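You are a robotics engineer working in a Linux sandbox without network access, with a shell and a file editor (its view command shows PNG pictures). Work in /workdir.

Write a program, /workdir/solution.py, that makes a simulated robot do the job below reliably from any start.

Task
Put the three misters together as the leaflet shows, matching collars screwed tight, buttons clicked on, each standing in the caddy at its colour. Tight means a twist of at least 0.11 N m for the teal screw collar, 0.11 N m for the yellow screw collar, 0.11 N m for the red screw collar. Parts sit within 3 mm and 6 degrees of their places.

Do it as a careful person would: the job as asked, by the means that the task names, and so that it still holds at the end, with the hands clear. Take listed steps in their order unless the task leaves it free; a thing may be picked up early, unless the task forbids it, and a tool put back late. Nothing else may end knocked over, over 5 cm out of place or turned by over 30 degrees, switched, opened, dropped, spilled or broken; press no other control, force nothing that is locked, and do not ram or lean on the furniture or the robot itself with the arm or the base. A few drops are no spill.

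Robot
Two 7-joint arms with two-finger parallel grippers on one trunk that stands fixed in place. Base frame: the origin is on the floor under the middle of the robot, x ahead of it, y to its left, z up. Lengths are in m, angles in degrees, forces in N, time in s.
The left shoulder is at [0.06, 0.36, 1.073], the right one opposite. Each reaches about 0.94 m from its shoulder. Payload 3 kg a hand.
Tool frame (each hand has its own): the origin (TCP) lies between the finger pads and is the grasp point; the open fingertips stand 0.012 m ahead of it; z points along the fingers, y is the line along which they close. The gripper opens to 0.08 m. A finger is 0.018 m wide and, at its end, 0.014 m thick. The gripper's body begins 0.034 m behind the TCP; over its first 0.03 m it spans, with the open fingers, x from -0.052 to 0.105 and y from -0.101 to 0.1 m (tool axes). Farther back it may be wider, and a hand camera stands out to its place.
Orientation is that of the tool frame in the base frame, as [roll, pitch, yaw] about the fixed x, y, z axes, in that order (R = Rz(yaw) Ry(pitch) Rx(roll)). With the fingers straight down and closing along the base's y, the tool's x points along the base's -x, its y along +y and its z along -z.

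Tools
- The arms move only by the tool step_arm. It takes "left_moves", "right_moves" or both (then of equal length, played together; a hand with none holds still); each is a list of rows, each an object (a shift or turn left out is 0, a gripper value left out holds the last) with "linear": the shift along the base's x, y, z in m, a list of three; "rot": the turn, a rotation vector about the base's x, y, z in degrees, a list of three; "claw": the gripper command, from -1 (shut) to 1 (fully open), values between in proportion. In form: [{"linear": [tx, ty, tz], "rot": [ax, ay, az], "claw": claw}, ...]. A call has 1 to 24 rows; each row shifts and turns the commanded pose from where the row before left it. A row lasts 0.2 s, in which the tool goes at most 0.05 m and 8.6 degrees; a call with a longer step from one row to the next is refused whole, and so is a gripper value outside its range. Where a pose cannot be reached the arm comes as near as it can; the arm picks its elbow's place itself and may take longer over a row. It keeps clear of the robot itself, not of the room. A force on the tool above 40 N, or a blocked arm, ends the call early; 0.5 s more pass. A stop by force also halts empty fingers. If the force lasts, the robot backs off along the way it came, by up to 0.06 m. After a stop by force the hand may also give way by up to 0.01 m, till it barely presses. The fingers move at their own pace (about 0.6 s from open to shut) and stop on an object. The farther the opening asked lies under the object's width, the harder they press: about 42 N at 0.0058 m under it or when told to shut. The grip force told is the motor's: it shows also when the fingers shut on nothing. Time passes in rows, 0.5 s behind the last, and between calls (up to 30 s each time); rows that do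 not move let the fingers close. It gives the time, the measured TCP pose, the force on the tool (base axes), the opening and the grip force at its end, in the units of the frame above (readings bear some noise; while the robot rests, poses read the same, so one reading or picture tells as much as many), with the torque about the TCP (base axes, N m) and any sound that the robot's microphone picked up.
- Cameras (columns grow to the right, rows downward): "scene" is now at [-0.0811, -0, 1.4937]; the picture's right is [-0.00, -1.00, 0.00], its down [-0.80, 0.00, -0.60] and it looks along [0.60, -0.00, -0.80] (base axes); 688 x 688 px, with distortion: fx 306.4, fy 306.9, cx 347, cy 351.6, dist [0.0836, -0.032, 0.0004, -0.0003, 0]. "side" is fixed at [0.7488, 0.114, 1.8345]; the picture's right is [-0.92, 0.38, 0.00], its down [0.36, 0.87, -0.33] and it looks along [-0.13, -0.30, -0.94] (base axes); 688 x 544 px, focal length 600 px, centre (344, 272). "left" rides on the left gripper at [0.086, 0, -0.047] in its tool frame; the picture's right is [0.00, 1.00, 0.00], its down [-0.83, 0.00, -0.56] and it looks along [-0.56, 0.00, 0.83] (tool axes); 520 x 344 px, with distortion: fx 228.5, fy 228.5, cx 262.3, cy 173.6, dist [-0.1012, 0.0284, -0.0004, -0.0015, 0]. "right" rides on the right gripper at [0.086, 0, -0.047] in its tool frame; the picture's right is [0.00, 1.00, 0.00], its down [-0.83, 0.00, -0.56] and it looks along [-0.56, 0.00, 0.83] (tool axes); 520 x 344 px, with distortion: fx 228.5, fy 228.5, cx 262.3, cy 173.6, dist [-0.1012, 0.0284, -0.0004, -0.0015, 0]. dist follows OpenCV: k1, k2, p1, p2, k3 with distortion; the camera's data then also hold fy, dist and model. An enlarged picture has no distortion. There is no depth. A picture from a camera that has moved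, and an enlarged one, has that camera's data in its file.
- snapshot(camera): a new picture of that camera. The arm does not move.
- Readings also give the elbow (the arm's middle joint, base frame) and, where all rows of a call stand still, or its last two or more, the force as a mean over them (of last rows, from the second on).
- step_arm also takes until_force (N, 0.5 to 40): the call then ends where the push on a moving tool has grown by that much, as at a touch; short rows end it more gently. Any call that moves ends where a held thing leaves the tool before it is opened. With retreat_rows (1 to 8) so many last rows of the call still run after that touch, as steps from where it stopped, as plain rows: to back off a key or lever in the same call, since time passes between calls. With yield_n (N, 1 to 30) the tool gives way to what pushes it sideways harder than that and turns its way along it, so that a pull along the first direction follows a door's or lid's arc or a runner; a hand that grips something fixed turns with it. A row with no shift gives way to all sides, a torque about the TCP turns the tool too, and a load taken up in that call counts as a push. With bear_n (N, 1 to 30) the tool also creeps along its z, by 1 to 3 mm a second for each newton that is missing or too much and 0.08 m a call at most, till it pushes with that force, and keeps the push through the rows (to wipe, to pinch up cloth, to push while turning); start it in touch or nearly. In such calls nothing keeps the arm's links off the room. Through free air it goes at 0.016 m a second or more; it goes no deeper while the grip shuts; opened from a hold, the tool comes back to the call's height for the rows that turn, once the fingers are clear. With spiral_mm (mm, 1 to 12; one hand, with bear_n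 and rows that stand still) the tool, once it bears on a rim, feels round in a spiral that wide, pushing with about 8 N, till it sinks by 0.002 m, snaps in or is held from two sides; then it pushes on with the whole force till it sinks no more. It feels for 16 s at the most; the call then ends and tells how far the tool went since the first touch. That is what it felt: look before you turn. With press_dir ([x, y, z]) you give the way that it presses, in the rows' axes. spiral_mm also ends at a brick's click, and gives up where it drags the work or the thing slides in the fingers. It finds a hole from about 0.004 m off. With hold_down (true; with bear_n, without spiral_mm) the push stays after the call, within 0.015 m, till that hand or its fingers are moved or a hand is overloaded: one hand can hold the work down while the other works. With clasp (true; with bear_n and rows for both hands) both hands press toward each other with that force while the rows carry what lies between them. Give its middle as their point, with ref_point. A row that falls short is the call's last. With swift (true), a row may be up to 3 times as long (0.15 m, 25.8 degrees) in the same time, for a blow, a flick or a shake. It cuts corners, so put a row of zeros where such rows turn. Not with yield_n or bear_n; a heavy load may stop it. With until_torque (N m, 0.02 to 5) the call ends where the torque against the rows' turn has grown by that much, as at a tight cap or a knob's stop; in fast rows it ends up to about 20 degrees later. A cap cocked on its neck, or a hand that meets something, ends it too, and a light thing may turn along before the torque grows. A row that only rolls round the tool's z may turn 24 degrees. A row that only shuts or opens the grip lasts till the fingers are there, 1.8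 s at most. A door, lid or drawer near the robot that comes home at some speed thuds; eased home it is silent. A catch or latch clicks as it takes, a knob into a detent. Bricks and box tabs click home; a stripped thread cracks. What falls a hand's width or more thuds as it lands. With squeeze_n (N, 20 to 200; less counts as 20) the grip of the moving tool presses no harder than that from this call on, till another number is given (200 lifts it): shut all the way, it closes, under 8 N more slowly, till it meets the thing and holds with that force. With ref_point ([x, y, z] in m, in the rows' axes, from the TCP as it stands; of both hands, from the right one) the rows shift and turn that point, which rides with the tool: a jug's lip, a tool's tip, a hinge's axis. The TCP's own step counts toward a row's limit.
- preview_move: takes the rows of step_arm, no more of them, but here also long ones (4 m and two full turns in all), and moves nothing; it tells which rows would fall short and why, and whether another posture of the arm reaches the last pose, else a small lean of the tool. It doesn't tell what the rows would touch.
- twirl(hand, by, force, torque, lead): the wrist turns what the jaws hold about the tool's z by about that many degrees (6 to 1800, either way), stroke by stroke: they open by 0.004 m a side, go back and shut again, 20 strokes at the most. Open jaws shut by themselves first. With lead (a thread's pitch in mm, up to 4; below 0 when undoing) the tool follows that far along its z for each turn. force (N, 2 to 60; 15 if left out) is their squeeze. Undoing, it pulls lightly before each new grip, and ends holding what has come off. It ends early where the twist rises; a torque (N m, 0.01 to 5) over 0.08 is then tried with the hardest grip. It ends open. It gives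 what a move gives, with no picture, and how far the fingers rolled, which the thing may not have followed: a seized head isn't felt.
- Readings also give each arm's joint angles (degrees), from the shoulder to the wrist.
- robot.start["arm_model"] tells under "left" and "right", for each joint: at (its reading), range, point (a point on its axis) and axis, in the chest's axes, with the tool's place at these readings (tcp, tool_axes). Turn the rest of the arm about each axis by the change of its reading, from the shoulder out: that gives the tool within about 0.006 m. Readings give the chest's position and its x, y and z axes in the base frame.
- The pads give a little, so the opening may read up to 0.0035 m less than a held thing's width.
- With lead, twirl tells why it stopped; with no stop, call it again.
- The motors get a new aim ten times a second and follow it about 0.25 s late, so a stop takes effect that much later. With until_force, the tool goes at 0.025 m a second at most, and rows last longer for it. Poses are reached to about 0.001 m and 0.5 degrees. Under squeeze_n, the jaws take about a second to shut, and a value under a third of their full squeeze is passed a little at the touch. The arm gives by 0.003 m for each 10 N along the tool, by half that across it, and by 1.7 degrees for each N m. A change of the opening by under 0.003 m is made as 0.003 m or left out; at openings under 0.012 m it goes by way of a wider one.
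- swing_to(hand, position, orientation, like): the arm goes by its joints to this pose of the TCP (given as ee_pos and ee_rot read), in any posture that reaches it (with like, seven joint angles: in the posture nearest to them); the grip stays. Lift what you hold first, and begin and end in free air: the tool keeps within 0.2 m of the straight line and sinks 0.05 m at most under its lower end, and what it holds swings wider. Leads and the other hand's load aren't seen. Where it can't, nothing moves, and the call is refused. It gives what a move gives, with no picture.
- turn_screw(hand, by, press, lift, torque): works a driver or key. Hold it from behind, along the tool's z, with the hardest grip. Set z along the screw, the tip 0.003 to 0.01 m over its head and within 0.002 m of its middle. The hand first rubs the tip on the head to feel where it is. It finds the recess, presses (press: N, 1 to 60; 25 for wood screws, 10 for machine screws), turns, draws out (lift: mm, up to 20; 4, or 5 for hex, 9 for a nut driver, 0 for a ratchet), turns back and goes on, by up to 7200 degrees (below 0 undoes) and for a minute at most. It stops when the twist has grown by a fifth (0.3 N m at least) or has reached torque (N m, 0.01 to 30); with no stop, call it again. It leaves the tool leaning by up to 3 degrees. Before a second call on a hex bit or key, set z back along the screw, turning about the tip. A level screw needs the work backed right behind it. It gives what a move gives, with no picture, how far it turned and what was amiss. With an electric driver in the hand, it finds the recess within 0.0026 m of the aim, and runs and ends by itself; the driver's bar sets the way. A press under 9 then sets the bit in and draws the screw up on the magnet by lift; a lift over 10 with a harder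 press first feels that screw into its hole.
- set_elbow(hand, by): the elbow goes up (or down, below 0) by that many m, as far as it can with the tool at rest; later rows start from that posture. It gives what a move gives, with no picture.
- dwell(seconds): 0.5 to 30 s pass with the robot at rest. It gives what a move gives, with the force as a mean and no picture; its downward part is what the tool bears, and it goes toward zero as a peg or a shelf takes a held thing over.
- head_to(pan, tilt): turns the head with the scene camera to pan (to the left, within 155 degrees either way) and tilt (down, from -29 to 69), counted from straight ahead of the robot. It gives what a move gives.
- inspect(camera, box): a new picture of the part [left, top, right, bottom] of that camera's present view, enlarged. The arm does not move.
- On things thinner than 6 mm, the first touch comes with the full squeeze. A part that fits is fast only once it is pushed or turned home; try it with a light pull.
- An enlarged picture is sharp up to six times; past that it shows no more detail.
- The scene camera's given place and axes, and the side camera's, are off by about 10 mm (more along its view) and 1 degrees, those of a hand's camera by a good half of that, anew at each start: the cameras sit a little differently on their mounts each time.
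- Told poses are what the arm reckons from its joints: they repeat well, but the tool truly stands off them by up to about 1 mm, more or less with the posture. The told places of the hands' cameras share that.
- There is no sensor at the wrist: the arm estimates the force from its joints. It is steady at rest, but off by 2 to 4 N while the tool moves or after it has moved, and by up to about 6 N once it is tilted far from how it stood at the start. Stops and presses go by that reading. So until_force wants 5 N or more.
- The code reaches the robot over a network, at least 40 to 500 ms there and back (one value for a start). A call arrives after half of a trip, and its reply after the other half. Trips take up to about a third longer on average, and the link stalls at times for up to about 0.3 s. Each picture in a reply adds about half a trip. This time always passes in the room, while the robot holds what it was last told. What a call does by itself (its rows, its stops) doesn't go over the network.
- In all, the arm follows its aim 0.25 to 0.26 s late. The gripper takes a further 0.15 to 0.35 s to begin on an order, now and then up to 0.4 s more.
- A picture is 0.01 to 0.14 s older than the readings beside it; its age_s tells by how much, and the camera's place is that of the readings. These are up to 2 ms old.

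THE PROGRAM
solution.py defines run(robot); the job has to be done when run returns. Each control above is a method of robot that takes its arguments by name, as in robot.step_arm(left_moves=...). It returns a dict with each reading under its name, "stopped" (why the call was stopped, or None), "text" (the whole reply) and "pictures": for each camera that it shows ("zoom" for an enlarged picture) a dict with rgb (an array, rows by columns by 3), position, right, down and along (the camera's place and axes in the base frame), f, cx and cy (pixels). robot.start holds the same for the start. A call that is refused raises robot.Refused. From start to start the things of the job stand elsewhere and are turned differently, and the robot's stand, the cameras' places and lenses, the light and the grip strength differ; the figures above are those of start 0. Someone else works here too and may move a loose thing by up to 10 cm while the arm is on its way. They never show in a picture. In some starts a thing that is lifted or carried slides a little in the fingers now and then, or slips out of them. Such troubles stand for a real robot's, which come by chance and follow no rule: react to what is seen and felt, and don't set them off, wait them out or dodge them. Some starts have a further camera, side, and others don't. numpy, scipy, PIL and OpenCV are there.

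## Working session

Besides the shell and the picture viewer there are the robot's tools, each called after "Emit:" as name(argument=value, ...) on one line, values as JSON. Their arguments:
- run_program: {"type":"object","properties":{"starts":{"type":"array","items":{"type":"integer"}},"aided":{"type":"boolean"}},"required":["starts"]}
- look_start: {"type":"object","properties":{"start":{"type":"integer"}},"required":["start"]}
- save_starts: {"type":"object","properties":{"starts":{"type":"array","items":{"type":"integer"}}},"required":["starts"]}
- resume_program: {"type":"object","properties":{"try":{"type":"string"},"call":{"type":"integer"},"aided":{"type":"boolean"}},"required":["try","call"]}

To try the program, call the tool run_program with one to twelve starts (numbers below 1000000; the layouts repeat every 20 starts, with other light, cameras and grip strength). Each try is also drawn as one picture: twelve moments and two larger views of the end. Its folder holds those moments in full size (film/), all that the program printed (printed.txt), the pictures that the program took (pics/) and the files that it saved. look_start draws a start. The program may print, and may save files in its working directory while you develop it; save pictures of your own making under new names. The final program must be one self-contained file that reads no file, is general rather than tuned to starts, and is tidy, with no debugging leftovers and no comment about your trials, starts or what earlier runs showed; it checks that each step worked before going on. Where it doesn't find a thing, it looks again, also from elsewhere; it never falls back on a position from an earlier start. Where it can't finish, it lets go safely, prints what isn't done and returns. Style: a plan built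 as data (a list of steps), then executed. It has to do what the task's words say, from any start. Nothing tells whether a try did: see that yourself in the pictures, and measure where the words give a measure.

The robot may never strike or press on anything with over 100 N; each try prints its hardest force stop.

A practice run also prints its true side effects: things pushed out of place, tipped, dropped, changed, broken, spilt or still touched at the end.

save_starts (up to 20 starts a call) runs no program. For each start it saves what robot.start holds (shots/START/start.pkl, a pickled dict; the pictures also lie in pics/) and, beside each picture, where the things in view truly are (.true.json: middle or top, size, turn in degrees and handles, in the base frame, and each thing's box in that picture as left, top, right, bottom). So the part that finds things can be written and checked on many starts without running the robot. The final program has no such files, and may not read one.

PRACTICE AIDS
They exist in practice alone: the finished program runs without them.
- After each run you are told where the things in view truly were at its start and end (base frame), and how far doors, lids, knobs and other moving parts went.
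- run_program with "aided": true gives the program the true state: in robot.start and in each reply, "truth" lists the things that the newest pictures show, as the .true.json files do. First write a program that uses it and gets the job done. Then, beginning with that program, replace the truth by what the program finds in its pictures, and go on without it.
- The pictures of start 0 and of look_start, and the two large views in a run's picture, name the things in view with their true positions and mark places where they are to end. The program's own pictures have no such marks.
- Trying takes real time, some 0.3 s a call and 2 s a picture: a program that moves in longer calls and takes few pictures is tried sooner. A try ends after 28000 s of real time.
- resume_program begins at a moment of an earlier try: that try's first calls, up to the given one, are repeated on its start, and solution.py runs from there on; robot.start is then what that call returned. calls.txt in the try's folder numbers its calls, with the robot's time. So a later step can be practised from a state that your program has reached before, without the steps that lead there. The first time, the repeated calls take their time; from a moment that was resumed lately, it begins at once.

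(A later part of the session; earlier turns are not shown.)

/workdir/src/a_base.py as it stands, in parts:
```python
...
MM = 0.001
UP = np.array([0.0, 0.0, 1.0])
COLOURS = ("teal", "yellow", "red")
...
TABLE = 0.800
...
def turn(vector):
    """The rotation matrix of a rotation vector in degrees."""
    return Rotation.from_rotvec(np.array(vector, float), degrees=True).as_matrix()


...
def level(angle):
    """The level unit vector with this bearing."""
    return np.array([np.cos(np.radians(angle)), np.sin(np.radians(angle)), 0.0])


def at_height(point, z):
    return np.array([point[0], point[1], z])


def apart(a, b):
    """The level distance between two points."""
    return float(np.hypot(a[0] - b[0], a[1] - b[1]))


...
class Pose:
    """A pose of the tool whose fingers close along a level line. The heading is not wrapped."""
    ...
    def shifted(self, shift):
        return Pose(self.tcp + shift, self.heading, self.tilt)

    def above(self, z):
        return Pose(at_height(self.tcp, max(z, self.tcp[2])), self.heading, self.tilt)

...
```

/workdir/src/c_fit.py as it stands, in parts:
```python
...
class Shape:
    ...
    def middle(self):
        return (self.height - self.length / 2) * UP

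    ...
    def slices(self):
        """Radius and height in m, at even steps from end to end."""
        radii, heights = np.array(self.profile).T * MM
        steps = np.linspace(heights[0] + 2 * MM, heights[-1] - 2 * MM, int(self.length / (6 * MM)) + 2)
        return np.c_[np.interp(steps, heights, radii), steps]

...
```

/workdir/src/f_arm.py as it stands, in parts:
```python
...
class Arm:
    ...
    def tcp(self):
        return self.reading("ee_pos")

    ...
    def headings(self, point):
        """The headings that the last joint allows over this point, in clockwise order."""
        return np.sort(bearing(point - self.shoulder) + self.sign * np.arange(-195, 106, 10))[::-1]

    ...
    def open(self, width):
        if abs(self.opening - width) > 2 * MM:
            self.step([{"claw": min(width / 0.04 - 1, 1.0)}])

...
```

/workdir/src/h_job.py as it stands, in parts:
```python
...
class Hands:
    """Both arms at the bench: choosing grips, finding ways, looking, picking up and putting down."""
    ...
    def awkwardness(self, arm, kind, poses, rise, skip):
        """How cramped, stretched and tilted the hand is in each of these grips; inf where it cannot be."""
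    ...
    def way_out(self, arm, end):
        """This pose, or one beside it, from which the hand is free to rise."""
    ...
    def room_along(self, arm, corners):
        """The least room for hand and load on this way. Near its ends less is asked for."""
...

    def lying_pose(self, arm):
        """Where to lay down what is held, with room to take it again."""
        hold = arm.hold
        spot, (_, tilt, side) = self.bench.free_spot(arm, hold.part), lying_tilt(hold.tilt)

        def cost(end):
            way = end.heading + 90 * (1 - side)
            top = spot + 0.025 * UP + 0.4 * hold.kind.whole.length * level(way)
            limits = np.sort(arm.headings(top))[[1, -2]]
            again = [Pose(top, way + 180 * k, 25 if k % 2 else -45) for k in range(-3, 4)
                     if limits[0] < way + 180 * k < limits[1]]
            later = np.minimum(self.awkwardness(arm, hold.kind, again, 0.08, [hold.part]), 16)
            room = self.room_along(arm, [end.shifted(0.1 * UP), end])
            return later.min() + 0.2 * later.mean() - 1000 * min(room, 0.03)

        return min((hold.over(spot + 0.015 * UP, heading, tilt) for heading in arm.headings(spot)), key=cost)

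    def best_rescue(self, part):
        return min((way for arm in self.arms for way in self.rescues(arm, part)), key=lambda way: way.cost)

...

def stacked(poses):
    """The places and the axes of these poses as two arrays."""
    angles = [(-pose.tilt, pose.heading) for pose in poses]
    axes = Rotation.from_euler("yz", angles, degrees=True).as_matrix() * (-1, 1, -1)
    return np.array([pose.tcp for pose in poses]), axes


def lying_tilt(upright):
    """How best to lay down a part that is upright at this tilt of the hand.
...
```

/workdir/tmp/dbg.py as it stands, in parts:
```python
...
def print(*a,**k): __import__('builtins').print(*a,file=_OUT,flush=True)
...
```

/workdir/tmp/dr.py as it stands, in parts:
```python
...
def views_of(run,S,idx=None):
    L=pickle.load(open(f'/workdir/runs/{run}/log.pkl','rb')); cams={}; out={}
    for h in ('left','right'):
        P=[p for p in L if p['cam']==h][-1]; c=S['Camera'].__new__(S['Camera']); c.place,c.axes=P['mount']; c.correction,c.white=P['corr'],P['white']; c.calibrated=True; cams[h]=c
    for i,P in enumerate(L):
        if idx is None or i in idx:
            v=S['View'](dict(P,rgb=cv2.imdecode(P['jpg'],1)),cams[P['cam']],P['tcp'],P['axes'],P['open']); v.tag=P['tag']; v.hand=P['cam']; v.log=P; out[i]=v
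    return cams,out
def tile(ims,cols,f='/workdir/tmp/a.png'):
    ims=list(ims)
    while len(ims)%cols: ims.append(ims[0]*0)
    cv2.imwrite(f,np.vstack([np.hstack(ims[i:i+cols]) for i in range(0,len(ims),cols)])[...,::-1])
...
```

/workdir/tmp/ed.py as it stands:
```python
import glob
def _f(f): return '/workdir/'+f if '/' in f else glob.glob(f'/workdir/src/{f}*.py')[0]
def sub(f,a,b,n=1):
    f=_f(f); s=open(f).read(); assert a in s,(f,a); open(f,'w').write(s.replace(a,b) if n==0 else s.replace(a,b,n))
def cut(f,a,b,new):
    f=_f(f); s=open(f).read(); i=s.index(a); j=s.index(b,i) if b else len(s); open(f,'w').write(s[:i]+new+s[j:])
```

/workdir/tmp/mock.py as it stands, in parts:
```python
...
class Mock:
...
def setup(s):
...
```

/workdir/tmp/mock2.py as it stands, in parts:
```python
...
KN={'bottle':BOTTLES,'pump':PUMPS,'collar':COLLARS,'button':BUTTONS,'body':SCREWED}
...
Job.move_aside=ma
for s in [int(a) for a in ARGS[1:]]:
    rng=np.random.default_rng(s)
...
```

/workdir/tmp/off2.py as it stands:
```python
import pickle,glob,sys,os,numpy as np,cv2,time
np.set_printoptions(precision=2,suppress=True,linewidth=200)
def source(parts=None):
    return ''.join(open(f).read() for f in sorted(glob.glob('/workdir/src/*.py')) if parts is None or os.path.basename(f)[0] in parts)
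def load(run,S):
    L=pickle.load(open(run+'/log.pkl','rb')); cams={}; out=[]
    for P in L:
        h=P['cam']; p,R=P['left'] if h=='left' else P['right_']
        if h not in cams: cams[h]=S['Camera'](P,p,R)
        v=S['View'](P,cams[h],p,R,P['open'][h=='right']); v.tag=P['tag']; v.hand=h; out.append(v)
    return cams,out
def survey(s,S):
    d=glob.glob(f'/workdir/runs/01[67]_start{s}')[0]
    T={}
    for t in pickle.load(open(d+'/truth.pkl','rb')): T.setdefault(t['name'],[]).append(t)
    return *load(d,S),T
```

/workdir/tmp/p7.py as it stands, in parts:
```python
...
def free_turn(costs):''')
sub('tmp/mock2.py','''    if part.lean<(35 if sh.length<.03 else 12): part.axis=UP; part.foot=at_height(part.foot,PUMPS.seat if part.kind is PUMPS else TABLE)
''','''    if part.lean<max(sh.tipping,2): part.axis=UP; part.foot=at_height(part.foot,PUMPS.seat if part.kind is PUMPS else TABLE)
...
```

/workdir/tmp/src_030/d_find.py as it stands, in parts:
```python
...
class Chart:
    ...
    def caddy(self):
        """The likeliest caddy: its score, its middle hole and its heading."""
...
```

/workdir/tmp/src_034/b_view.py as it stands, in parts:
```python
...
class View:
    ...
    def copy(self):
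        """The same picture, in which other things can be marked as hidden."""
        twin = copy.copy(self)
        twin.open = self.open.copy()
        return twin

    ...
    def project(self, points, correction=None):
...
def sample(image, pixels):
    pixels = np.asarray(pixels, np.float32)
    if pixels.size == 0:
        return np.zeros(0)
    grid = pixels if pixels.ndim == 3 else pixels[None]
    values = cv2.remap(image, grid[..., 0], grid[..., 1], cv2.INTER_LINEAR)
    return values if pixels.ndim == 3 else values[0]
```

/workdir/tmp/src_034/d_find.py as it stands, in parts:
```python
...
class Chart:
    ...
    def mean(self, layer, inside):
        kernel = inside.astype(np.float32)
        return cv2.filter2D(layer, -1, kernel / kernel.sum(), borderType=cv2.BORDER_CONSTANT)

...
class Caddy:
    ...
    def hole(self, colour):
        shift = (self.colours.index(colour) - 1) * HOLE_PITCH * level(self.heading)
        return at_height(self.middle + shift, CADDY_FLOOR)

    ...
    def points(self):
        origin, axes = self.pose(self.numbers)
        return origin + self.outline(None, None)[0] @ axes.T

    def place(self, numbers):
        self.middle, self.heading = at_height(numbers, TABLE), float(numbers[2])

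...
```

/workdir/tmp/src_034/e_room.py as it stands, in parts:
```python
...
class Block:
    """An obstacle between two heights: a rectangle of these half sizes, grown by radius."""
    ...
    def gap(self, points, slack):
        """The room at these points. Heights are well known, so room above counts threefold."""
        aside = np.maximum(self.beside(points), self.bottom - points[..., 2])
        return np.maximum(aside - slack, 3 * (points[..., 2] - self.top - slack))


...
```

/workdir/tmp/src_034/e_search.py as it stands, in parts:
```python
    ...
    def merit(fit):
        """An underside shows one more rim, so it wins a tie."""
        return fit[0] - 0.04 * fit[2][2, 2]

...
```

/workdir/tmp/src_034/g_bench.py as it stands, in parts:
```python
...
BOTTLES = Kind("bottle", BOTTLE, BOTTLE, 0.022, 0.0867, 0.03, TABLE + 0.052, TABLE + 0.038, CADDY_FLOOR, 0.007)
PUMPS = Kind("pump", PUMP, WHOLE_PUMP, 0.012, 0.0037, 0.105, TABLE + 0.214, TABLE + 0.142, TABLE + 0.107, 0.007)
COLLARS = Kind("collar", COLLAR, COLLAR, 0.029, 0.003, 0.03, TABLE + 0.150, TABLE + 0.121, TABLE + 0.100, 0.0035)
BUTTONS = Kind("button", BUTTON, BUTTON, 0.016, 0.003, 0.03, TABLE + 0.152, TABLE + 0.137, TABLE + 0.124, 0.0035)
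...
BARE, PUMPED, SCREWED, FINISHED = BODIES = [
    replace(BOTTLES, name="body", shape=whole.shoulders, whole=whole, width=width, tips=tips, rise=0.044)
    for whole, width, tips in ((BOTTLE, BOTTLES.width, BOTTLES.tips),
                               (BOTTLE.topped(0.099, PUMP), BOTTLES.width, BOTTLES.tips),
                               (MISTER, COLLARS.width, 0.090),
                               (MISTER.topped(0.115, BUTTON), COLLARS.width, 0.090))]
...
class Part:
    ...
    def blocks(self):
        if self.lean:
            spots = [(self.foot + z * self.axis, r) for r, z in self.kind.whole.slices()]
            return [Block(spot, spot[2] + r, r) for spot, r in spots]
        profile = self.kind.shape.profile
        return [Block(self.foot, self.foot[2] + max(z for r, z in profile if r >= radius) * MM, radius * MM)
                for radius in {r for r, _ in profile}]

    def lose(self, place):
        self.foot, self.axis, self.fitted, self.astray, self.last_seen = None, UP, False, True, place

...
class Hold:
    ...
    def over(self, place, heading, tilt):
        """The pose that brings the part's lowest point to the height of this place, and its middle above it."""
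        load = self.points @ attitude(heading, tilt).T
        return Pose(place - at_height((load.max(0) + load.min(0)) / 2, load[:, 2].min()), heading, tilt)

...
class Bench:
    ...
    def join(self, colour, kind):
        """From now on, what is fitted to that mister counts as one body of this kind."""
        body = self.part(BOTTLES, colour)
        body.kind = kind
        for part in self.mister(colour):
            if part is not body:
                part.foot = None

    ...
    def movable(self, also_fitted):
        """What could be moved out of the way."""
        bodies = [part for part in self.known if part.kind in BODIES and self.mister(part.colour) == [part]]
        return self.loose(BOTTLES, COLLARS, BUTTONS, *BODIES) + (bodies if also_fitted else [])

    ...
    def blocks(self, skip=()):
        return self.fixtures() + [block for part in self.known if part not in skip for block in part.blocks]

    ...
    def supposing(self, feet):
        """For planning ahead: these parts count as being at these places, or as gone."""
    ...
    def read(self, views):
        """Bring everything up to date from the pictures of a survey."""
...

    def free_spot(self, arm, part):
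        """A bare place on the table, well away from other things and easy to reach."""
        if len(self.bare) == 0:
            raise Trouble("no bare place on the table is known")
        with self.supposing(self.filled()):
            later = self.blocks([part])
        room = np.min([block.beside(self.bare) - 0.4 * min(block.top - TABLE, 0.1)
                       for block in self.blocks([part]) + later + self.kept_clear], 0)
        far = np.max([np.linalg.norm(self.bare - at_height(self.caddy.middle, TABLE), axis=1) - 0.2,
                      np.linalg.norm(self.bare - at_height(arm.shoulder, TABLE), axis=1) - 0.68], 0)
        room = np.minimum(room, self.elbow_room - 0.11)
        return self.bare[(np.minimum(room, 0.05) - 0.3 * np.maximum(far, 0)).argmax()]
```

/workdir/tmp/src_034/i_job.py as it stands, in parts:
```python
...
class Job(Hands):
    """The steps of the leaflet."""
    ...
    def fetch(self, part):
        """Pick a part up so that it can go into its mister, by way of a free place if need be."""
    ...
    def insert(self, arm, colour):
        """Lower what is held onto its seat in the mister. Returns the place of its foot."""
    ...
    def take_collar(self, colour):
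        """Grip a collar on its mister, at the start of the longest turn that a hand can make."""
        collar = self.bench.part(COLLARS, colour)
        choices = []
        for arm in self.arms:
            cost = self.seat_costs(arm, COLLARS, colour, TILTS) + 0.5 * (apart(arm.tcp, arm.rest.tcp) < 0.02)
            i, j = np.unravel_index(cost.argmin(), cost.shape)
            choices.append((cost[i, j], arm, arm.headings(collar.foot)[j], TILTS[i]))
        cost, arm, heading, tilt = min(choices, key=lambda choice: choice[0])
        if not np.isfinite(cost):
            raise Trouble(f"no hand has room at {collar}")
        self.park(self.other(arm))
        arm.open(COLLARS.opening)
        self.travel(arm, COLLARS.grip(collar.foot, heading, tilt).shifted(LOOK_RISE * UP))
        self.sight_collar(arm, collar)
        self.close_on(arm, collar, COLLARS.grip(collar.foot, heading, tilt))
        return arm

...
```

```bash
cd /workdir; cat > tmp/m3.py <<'E'
# one given case: layout kind lean caddy_x caddy_y bearing [colour]
import sys; A=sys.argv[1:]; sys.argv=[sys.argv[0],'button']
exec(open('tmp/mock2.py').read().split("for s in [int(a) for a in ARGS[1:]]:")[0])
np.set_printoptions(precision=3,suppress=True,linewidth=200)
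def case(s,name,lean,rel,br,col,frame='caddy'):
    cad,st,lf,feet,bare,cams,T=setup(s)
    if lf is None: lf=(at_height(st[0],TABLE)+[.395,-.562,0],-45.)
    kind=KN[name]; m=Mock(); j=Job(m); b=j.bench; b.caddy,b.stand,b.leaflet,(b.bare,b.elbow_room)=cad,st,lf,bare
    lp=[t for n in T if 'loop' in n for t in T[n]][0]['centre']; b.pail=Block(at_height(lp,TABLE)+[.057,.066,0],TABLE+.13,.093)
    for k,p in b.parts.items(): p.foot=feet[k[0].name,k[1]]
    for a in j.arms: a.camera=cams[a.side]; m.p[a.side]=a.rest.tcp.copy()
    j.link.state=m.read(); order=['bottle','pump','collar','body','button']; part=b.part(kind,col)
    for (k,c),p in b.parts.items():
        if (order.index(k.name),COLOURS.index(c))<(order.index(name),COLOURS.index(col)) and not (name=='body' and k is COLLARS and COLOURS.index(c)>COLOURS.index(col)):
            p.foot,p.fitted=at_height(cad.hole(c),k.seat),True; b.join(c,{BOTTLES:BARE,PUMPS:PUMPED,COLLARS:SCREWED,BUTTONS:FINISHED}[k])
    o,h=(cad.middle,cad.heading) if frame=='caddy' else st if frame=='stand' else (np.zeros(3),0)
    mid=at_height(o+turn([0,0,h])@[*rel,0],0); part.lose(mid); sh=kind.whole
    part.axis=turn(lean*level(br+h+90))@UP; part.foot=mid-part.axis*sh.middle[2]; part.foot[2]+=TABLE-part.points[:,2].min()
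    pts=np.vstack([part.foot+z*part.axis+r*np.array([[1,0,0],[-1,0,0],[0,1,0],[0,-1,0]]) for r,z in sh.slices()])
    out.clear(); LANDED[:]=part.foot,part.axis
    return j,part,min(bl.gap(pts,0).min() for bl in b.blocks([part]))>0.0005
if A:
    for col in A[6:] or COLOURS:
        j,part,ok=case(int(A[0]),A[1],float(A[2]),np.array(A[3:5],float)*MM,float(A[5]),col)
        _tr=Hands.travel
        def tr(s,arm,goal):
            try: _tr(s,arm,goal)
            except Trouble: print('from',arm.pose,'to',goal,'hold',bool(arm.hold),[round(s.room_along(arm,[e,w,w.above(TABLE+.22)]),4) for e in (arm.pose,goal) for w in [s.way_out(arm,e)]]); raise
        Hands.travel=tr
        try: j.fetch(part); res='ok'
        except Trouble as e: res=str(e)
        Hands.travel=_tr
        print(col,ok,' | '.join(out),res)
E
python tmp/m3.py 2 collar 180 135 -52 11; python tmp/m3.py 8 collar 90 95 132 46;
```

```text
from Pose(tcp=array([ 0.69 , -0.148,  0.848]), heading=np.float64(163.58198651407312), tilt=np.float64(30.000000000000025)) to Pose(tcp=array([ 0.722, -0.136,  0.832]), heading=np.float64(153.17801879841852), tilt=-50) hold True [np.float64(0.0225), np.float64(-0.0044)]
teal True 37r@-1 t30 lay the right arm has no clear way to [ 0.722 -0.136  0.832]
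from Pose(tcp=array([ 0.69 , -0.148,  0.848]), heading=np.float64(93.58198651407307), tilt=np.float64(30.000000000000018)) to Pose(tcp=array([ 0.722, -0.136,  0.832]), heading=np.float64(153.17801879841852), tilt=-50) hold True [np.float64(0.0312), np.float64(-0.0044)]
yellow True 37r@-1 t30 lay the right arm has no clear way to [ 0.722 -0.136  0.832]
from Pose(tcp=array([ 0.69 , -0.148,  0.848]), heading=np.float64(93.58198651407307), tilt=np.float64(30.000000000000018)) to Pose(tcp=array([ 0.731, -0.146,  0.832]), heading=np.float64(82.01254680924404), tilt=-50) hold True [np.float64(0.0312), np.float64(-0.0064)]
red True 37r@-1 t30 lay the right arm has no clear way to [ 0.731 -0.146  0.832]
from Pose(tcp=array([0.892, 0.088, 0.851]), heading=np.float64(-171.40869423199553), tilt=np.float64(-30.000000000000018)) to Pose(tcp=array([0.625, 0.01 , 0.836]), heading=np.float64(-66.77693234729861), tilt=np.float64(-30.0)) hold True [np.float64(0.0408), np.float64(0.0074)]
teal True move teal body | move yellow body | 39l@8 t-30 lay the left arm has no clear way to [0.625 0.01  0.836]
from Pose(tcp=array([0.892, 0.088, 0.851]), heading=np.float64(-171.40869423199553), tilt=np.float64(-30.000000000000018)) to Pose(tcp=array([0.625, 0.01 , 0.836]), heading=np.float64(-126.77693234729861), tilt=np.float64(-30.0)) hold True [np.float64(0.0408), np.float64(0.0062)]
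yellow True move teal body | move yellow body | 39l@8 t-30 lay the left arm has no clear way to [0.625 0.01  0.836]
from Pose(tcp=array([0.892, 0.088, 0.851]), heading=np.float64(-171.40869423199553), tilt=np.float64(-30.000000000000018)) to Pose(tcp=array([0.625, 0.01 , 0.836]), heading=np.float64(-66.77693234729861), tilt=np.float64(-30.0)) hold True [np.float64(0.0408), np.float64(0.0038)]
red True move teal body | move yellow body | 39l@8 t-30 lay the left arm has no clear way to [0.625 0.01  0.836]
```

```bash
cd /workdir; python - <<'E'
import sys; sys.path.insert(0,'tmp')
from ed import *
sub('g_bench','''    def free_spot(self, arm, part):
        """A bare place on the table, well away from other things and easy to reach."""
''','''    def free_spots(self, arm, part):
        """A few bare places on the table, well away from other things and easy to reach, the best first."""
''')
sub('g_bench','''        return self.bare[(np.minimum(room, 0.05) - 0.3 * np.maximum(far, 0)).argmax()]
''','''        merit, spots = np.minimum(room, 0.05) - 0.3 * np.maximum(far, 0), []
        for spot in self.bare[np.argsort(-merit, kind="stable")[:np.sum(merit > merit.max() - 0.025)]]:
            if all(apart(spot, other) > 0.05 for other in spots):
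                spots.append(spot)
        return spots[:4]

    def free_spot(self, arm, part):
        return self.free_spots(arm, part)[0]
''')
cut('h_job','    def lying_pose(self, arm):','    def best_rescue','''    def lying_pose(self, arm):
        """Where to lay down what is held, with room to take it again."""
        hold, (_, tilt, side) = arm.hold, lying_tilt(arm.hold.tilt)

        def choice(spot, heading):
            end, way = hold.over(spot + 0.015 * UP, heading, tilt), heading + 90 * (1 - side)
            top = spot + 0.025 * UP + 0.4 * hold.kind.whole.length * level(way)
            limits = np.sort(arm.headings(top))[[1, -2]]
            again = [Pose(top, way + 180 * k, 25 if k % 2 else -45) for k in range(-3, 4)
                     if limits[0] < way + 180 * k < limits[1]]
            later = np.minimum(self.awkwardness(arm, hold.kind, again, 0.08, [hold.part]), 16)
            room = self.room_along(arm, [end.shifted(0.1 * UP), end])
            return later.min() + 0.2 * later.mean() - 1000 * min(room, 0.03), end

        return best_of(choice(spot, heading) for spot in self.bench.free_spots(arm, hold.part)
                       for heading in arm.headings(spot))[1]

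''')
sub('h_job','''def stacked(poses):''','''def best_of(choices):
    """The choice with the least cost, which each has in its first place."""
    return min(choices, key=lambda choice: choice[0])


def stacked(poses):''')
sub('i_job','min(choices, key=lambda choice: choice[0])','best_of(choices)')
E
python tmp/m3.py 2 collar 180 135 -52 11 teal & python tmp/m3.py 8 collar 90 95 132 46 teal; wait
cat > tmp/m4.py <<'E'
import sys; MODE=sys.argv[1]; NAMES=sys.argv[2].split(','); NN=int(sys.argv[3]); sys.argv=sys.argv[:1]
exec(open('tmp/m3.py').read())
rng=np.random.default_rng(5); R=[]
_hp=hand_points
def best(j,part):
    b=j.bench
    with b.supposing(dict.fromkeys([t for t in b.movable(True) if t is not part])): return j.best_rescue(part).cost
for n in range(NN):
    s=rng.integers(20); name=NAMES[n%len(NAMES)]; lean=rng.choice({'pump':[84],'collar':[90,90,180,0],'button':[90,90,180,0]}.get(name,[90]))
    while 1:
        rel=np.array([rng.uniform(-.09,.09),rng.uniform(-.125,-.035)]); br=rng.uniform(0,360)
        j,part,ok=case(s,name,lean,rel,br,'teal','stand')
        if ok: break
    r=[best(j,part)]
    if np.isinf(r[0]):
        hand_points=lambda o:(_hp(o)[0],_hp(o)[1]*0-.001*(_hp(o)[1]>0)); r.append(best(j,part)); hand_points=_hp
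        st=j.bench.stand; c=[]
        for w in (90,45,135,0,180):
            j.bench.stand=(st[0]+.04*level(st[1]+w),st[1]); c.append(best(j,part))
        r.append(min(c)); j.bench.stand=st
        print(s,name,lean,(rel*1e3).astype(int),int(br),'caddy',(turn([0,0,-j.bench.caddy.heading])@(part.last_seen-j.bench.caddy.middle)*1e3)[:2].astype(int),np.round(r,0),np.round(c),flush=True)
    R.append(np.isfinite((r+r+r)[:3]))
print(np.mean(R,0))
E
(timeout 500 python tmp/m4.py x button 40 > tmp/m4a.txt 2>&1 &) ; timeout 500 python tmp/m4.py x collar 40 > tmp/m4b.txt 2>&1; sleep 5; cat tmp/m4a.txt tmp/m4b.txt
```

```text
teal True 37r@-1 t30 lay | 18l@13 t5→-45 ok
teal True move teal body | move yellow body | 39l@8 t-30 lay | 23r@10 t10→-45 ok
19 button 90 [-20 -88] 16 caddy [-53 -67] [inf inf 55.] [55. inf inf inf inf]
6 button 90 [ 71 -46] 6 caddy [-97  45] [inf inf 12.] [55. inf 12. inf 12.]
18 button 90 [-63 -62] 161 caddy [-87 -59] [inf inf 15.] [22. 19. inf 15. inf]
10 button 180 [   1 -103] 5 caddy [88 44] [inf inf 45.] [45. 46. 46. inf inf]
19 button 0 [-18 -40] 200 caddy [-100  -75] [inf inf  4.] [ 4. 16. inf inf inf]
3 button 0 [-21 -60] 220 caddy [-88 -59] [inf inf inf] [inf inf inf inf inf]
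2 button 90 [ 38 -48] 144 caddy [-113   18] [inf inf 48.] [48. 51. 51. inf inf]
8 button 180 [ 23 -40] 332 caddy [-114    6] [inf inf 72.] [72. inf inf inf inf]
4 button 0 [ 70 -81] 163 caddy [-61  41] [inf inf 12.] [inf inf inf inf 12.]
10 button 90 [ 16 -58] 180 caddy [135  34] [inf 49. 42.] [42. 43. 43. 52. inf]
19 collar 90 [-20 -88] 16 caddy [-53 -67] [inf inf 53.] [53. inf inf inf inf]
10 collar 180 [   1 -103] 5 caddy [88 44] [inf inf 45.] [45. 72. 72. inf 76.]
3 collar 0 [-21 -60] 220 caddy [-88 -59] [inf inf inf] [inf inf inf inf inf]
2 collar 90 [ 38 -48] 144 caddy [-113   18] [inf 51. 41.] [41. 48. 48. inf inf]
7 collar 90 [-61 -42] 48 caddy [ -91 -101] [inf 45. 32.] [32. 33. 37. 38. inf]
18 collar 90 [ 43 -60] 68 caddy [-87  47] [inf inf 55.] [inf inf 55. inf inf]
19 collar 0 [-29 -85] 24 caddy [-54 -76] [inf inf  8.] [ 8. 11. 15. 10. inf]
[0.825 0.875 0.975]
```

```bash
cd /workdir; cat > tmp/te.py <<'E'
import sys; sys.path.insert(0,'tmp')
from dr import *
S={}; exec(source(),S); globals().update({k:v for k,v in S.items() if not k.startswith('__')})
ims=[]
for run,st,h in (('036_start1006',(.462,.132),40),('036_start1010',(.454,.139),42),('036_start1003',(.453,.064),45),('034_start62',(.479,.069),49)):
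    cams,V=views_of(run,S,range(0,24)); L=[v for v in V.values() if v.hand=='left' and v.tag=='sweep'][:5]; R=[v for v in V.values() if v.hand=='right' and v.tag=='sweep'][:8]
    g=np.stack(np.meshgrid(np.arange(-.25,.25,.0015),np.arange(.25,-.25,-.0015)),-1); P=np.array([*st,.8])+g[...,:1]*level(h)+g[...,1:]*level(h+90)
    for v in (L[0],L[4],R[7]):
        im=sample(v.rgb,v.project(P)).copy()
        for k in (-.1,-.05,0,.05,.1): 
            q=int((k+.25)/.0015); im[q,::4]=(255,0,255); im[::4,q]=(255,0,255)
        ims.append(im)
tile(ims,6)
E
python tmp/te.py
```

```text
(no output)
```

View /workdir/tmp/a.png

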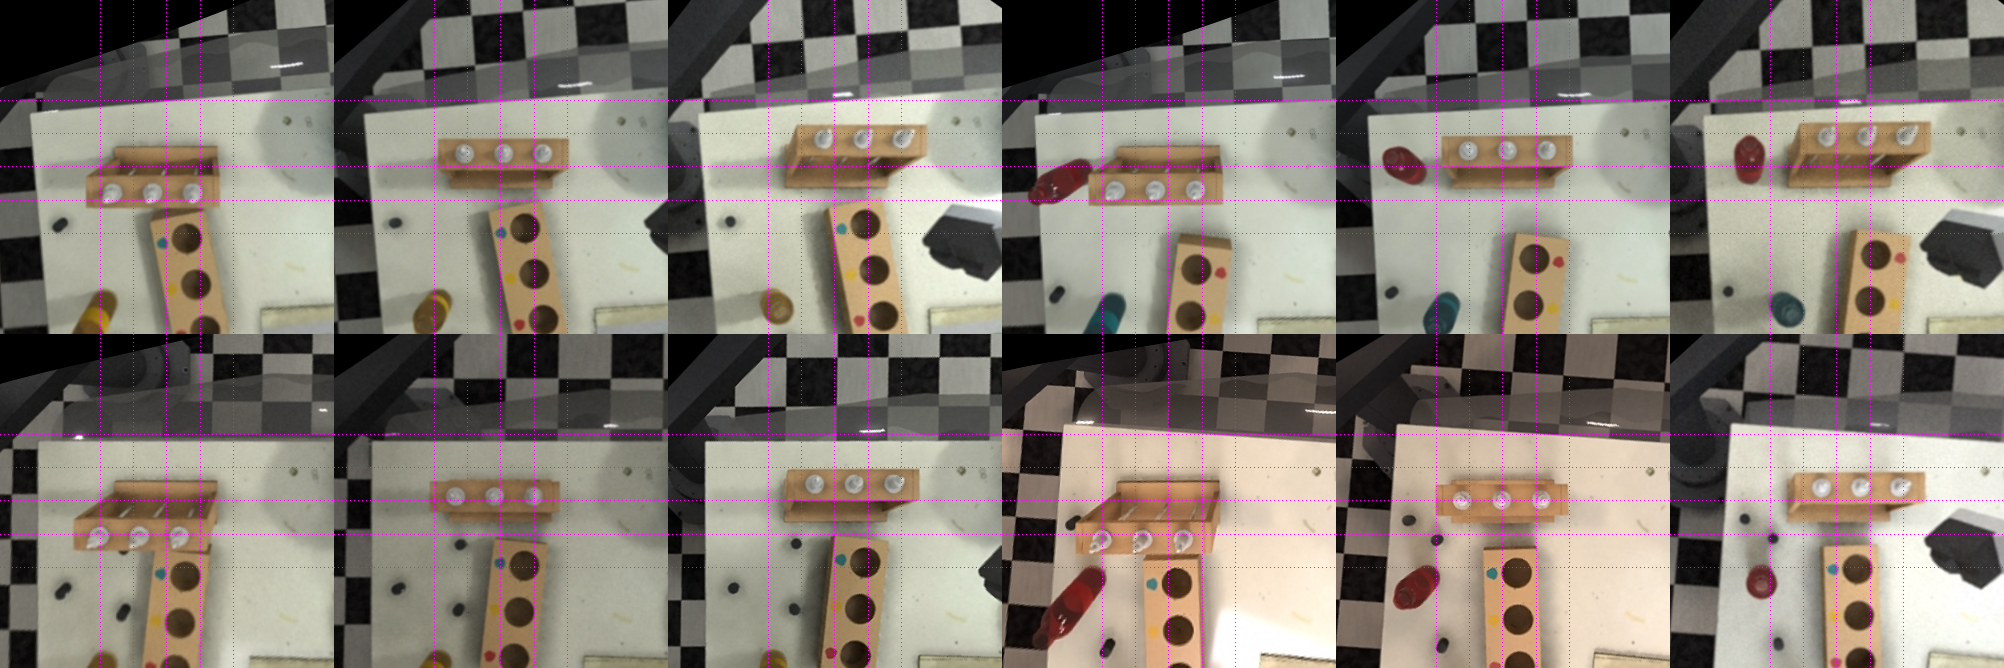

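```bash
cd /workdir; ls; wc -l src/*.py; cat tmp/build.sh
```

```text
pics
runs
shots
solution.py
src
start0
tmp
   136 src/a_base.py
   127 src/b_view.py
   213 src/c_fit.py
   182 src/d_find.py
   131 src/e_room.py
    86 src/e_search.py
   176 src/f_arm.py
   371 src/g_bench.py
   436 src/h_job.py
   364 src/i_job.py
    58 src/j_plan.py
  2280 total
#!/bin/bash
cd /workdir; if [ "$1" = clean ]; then cat src/*.py > solution.py; else cat src/*.py tmp/dbg.py > solution.py; fi; python -c "import solution" && wc -l solution.py
```

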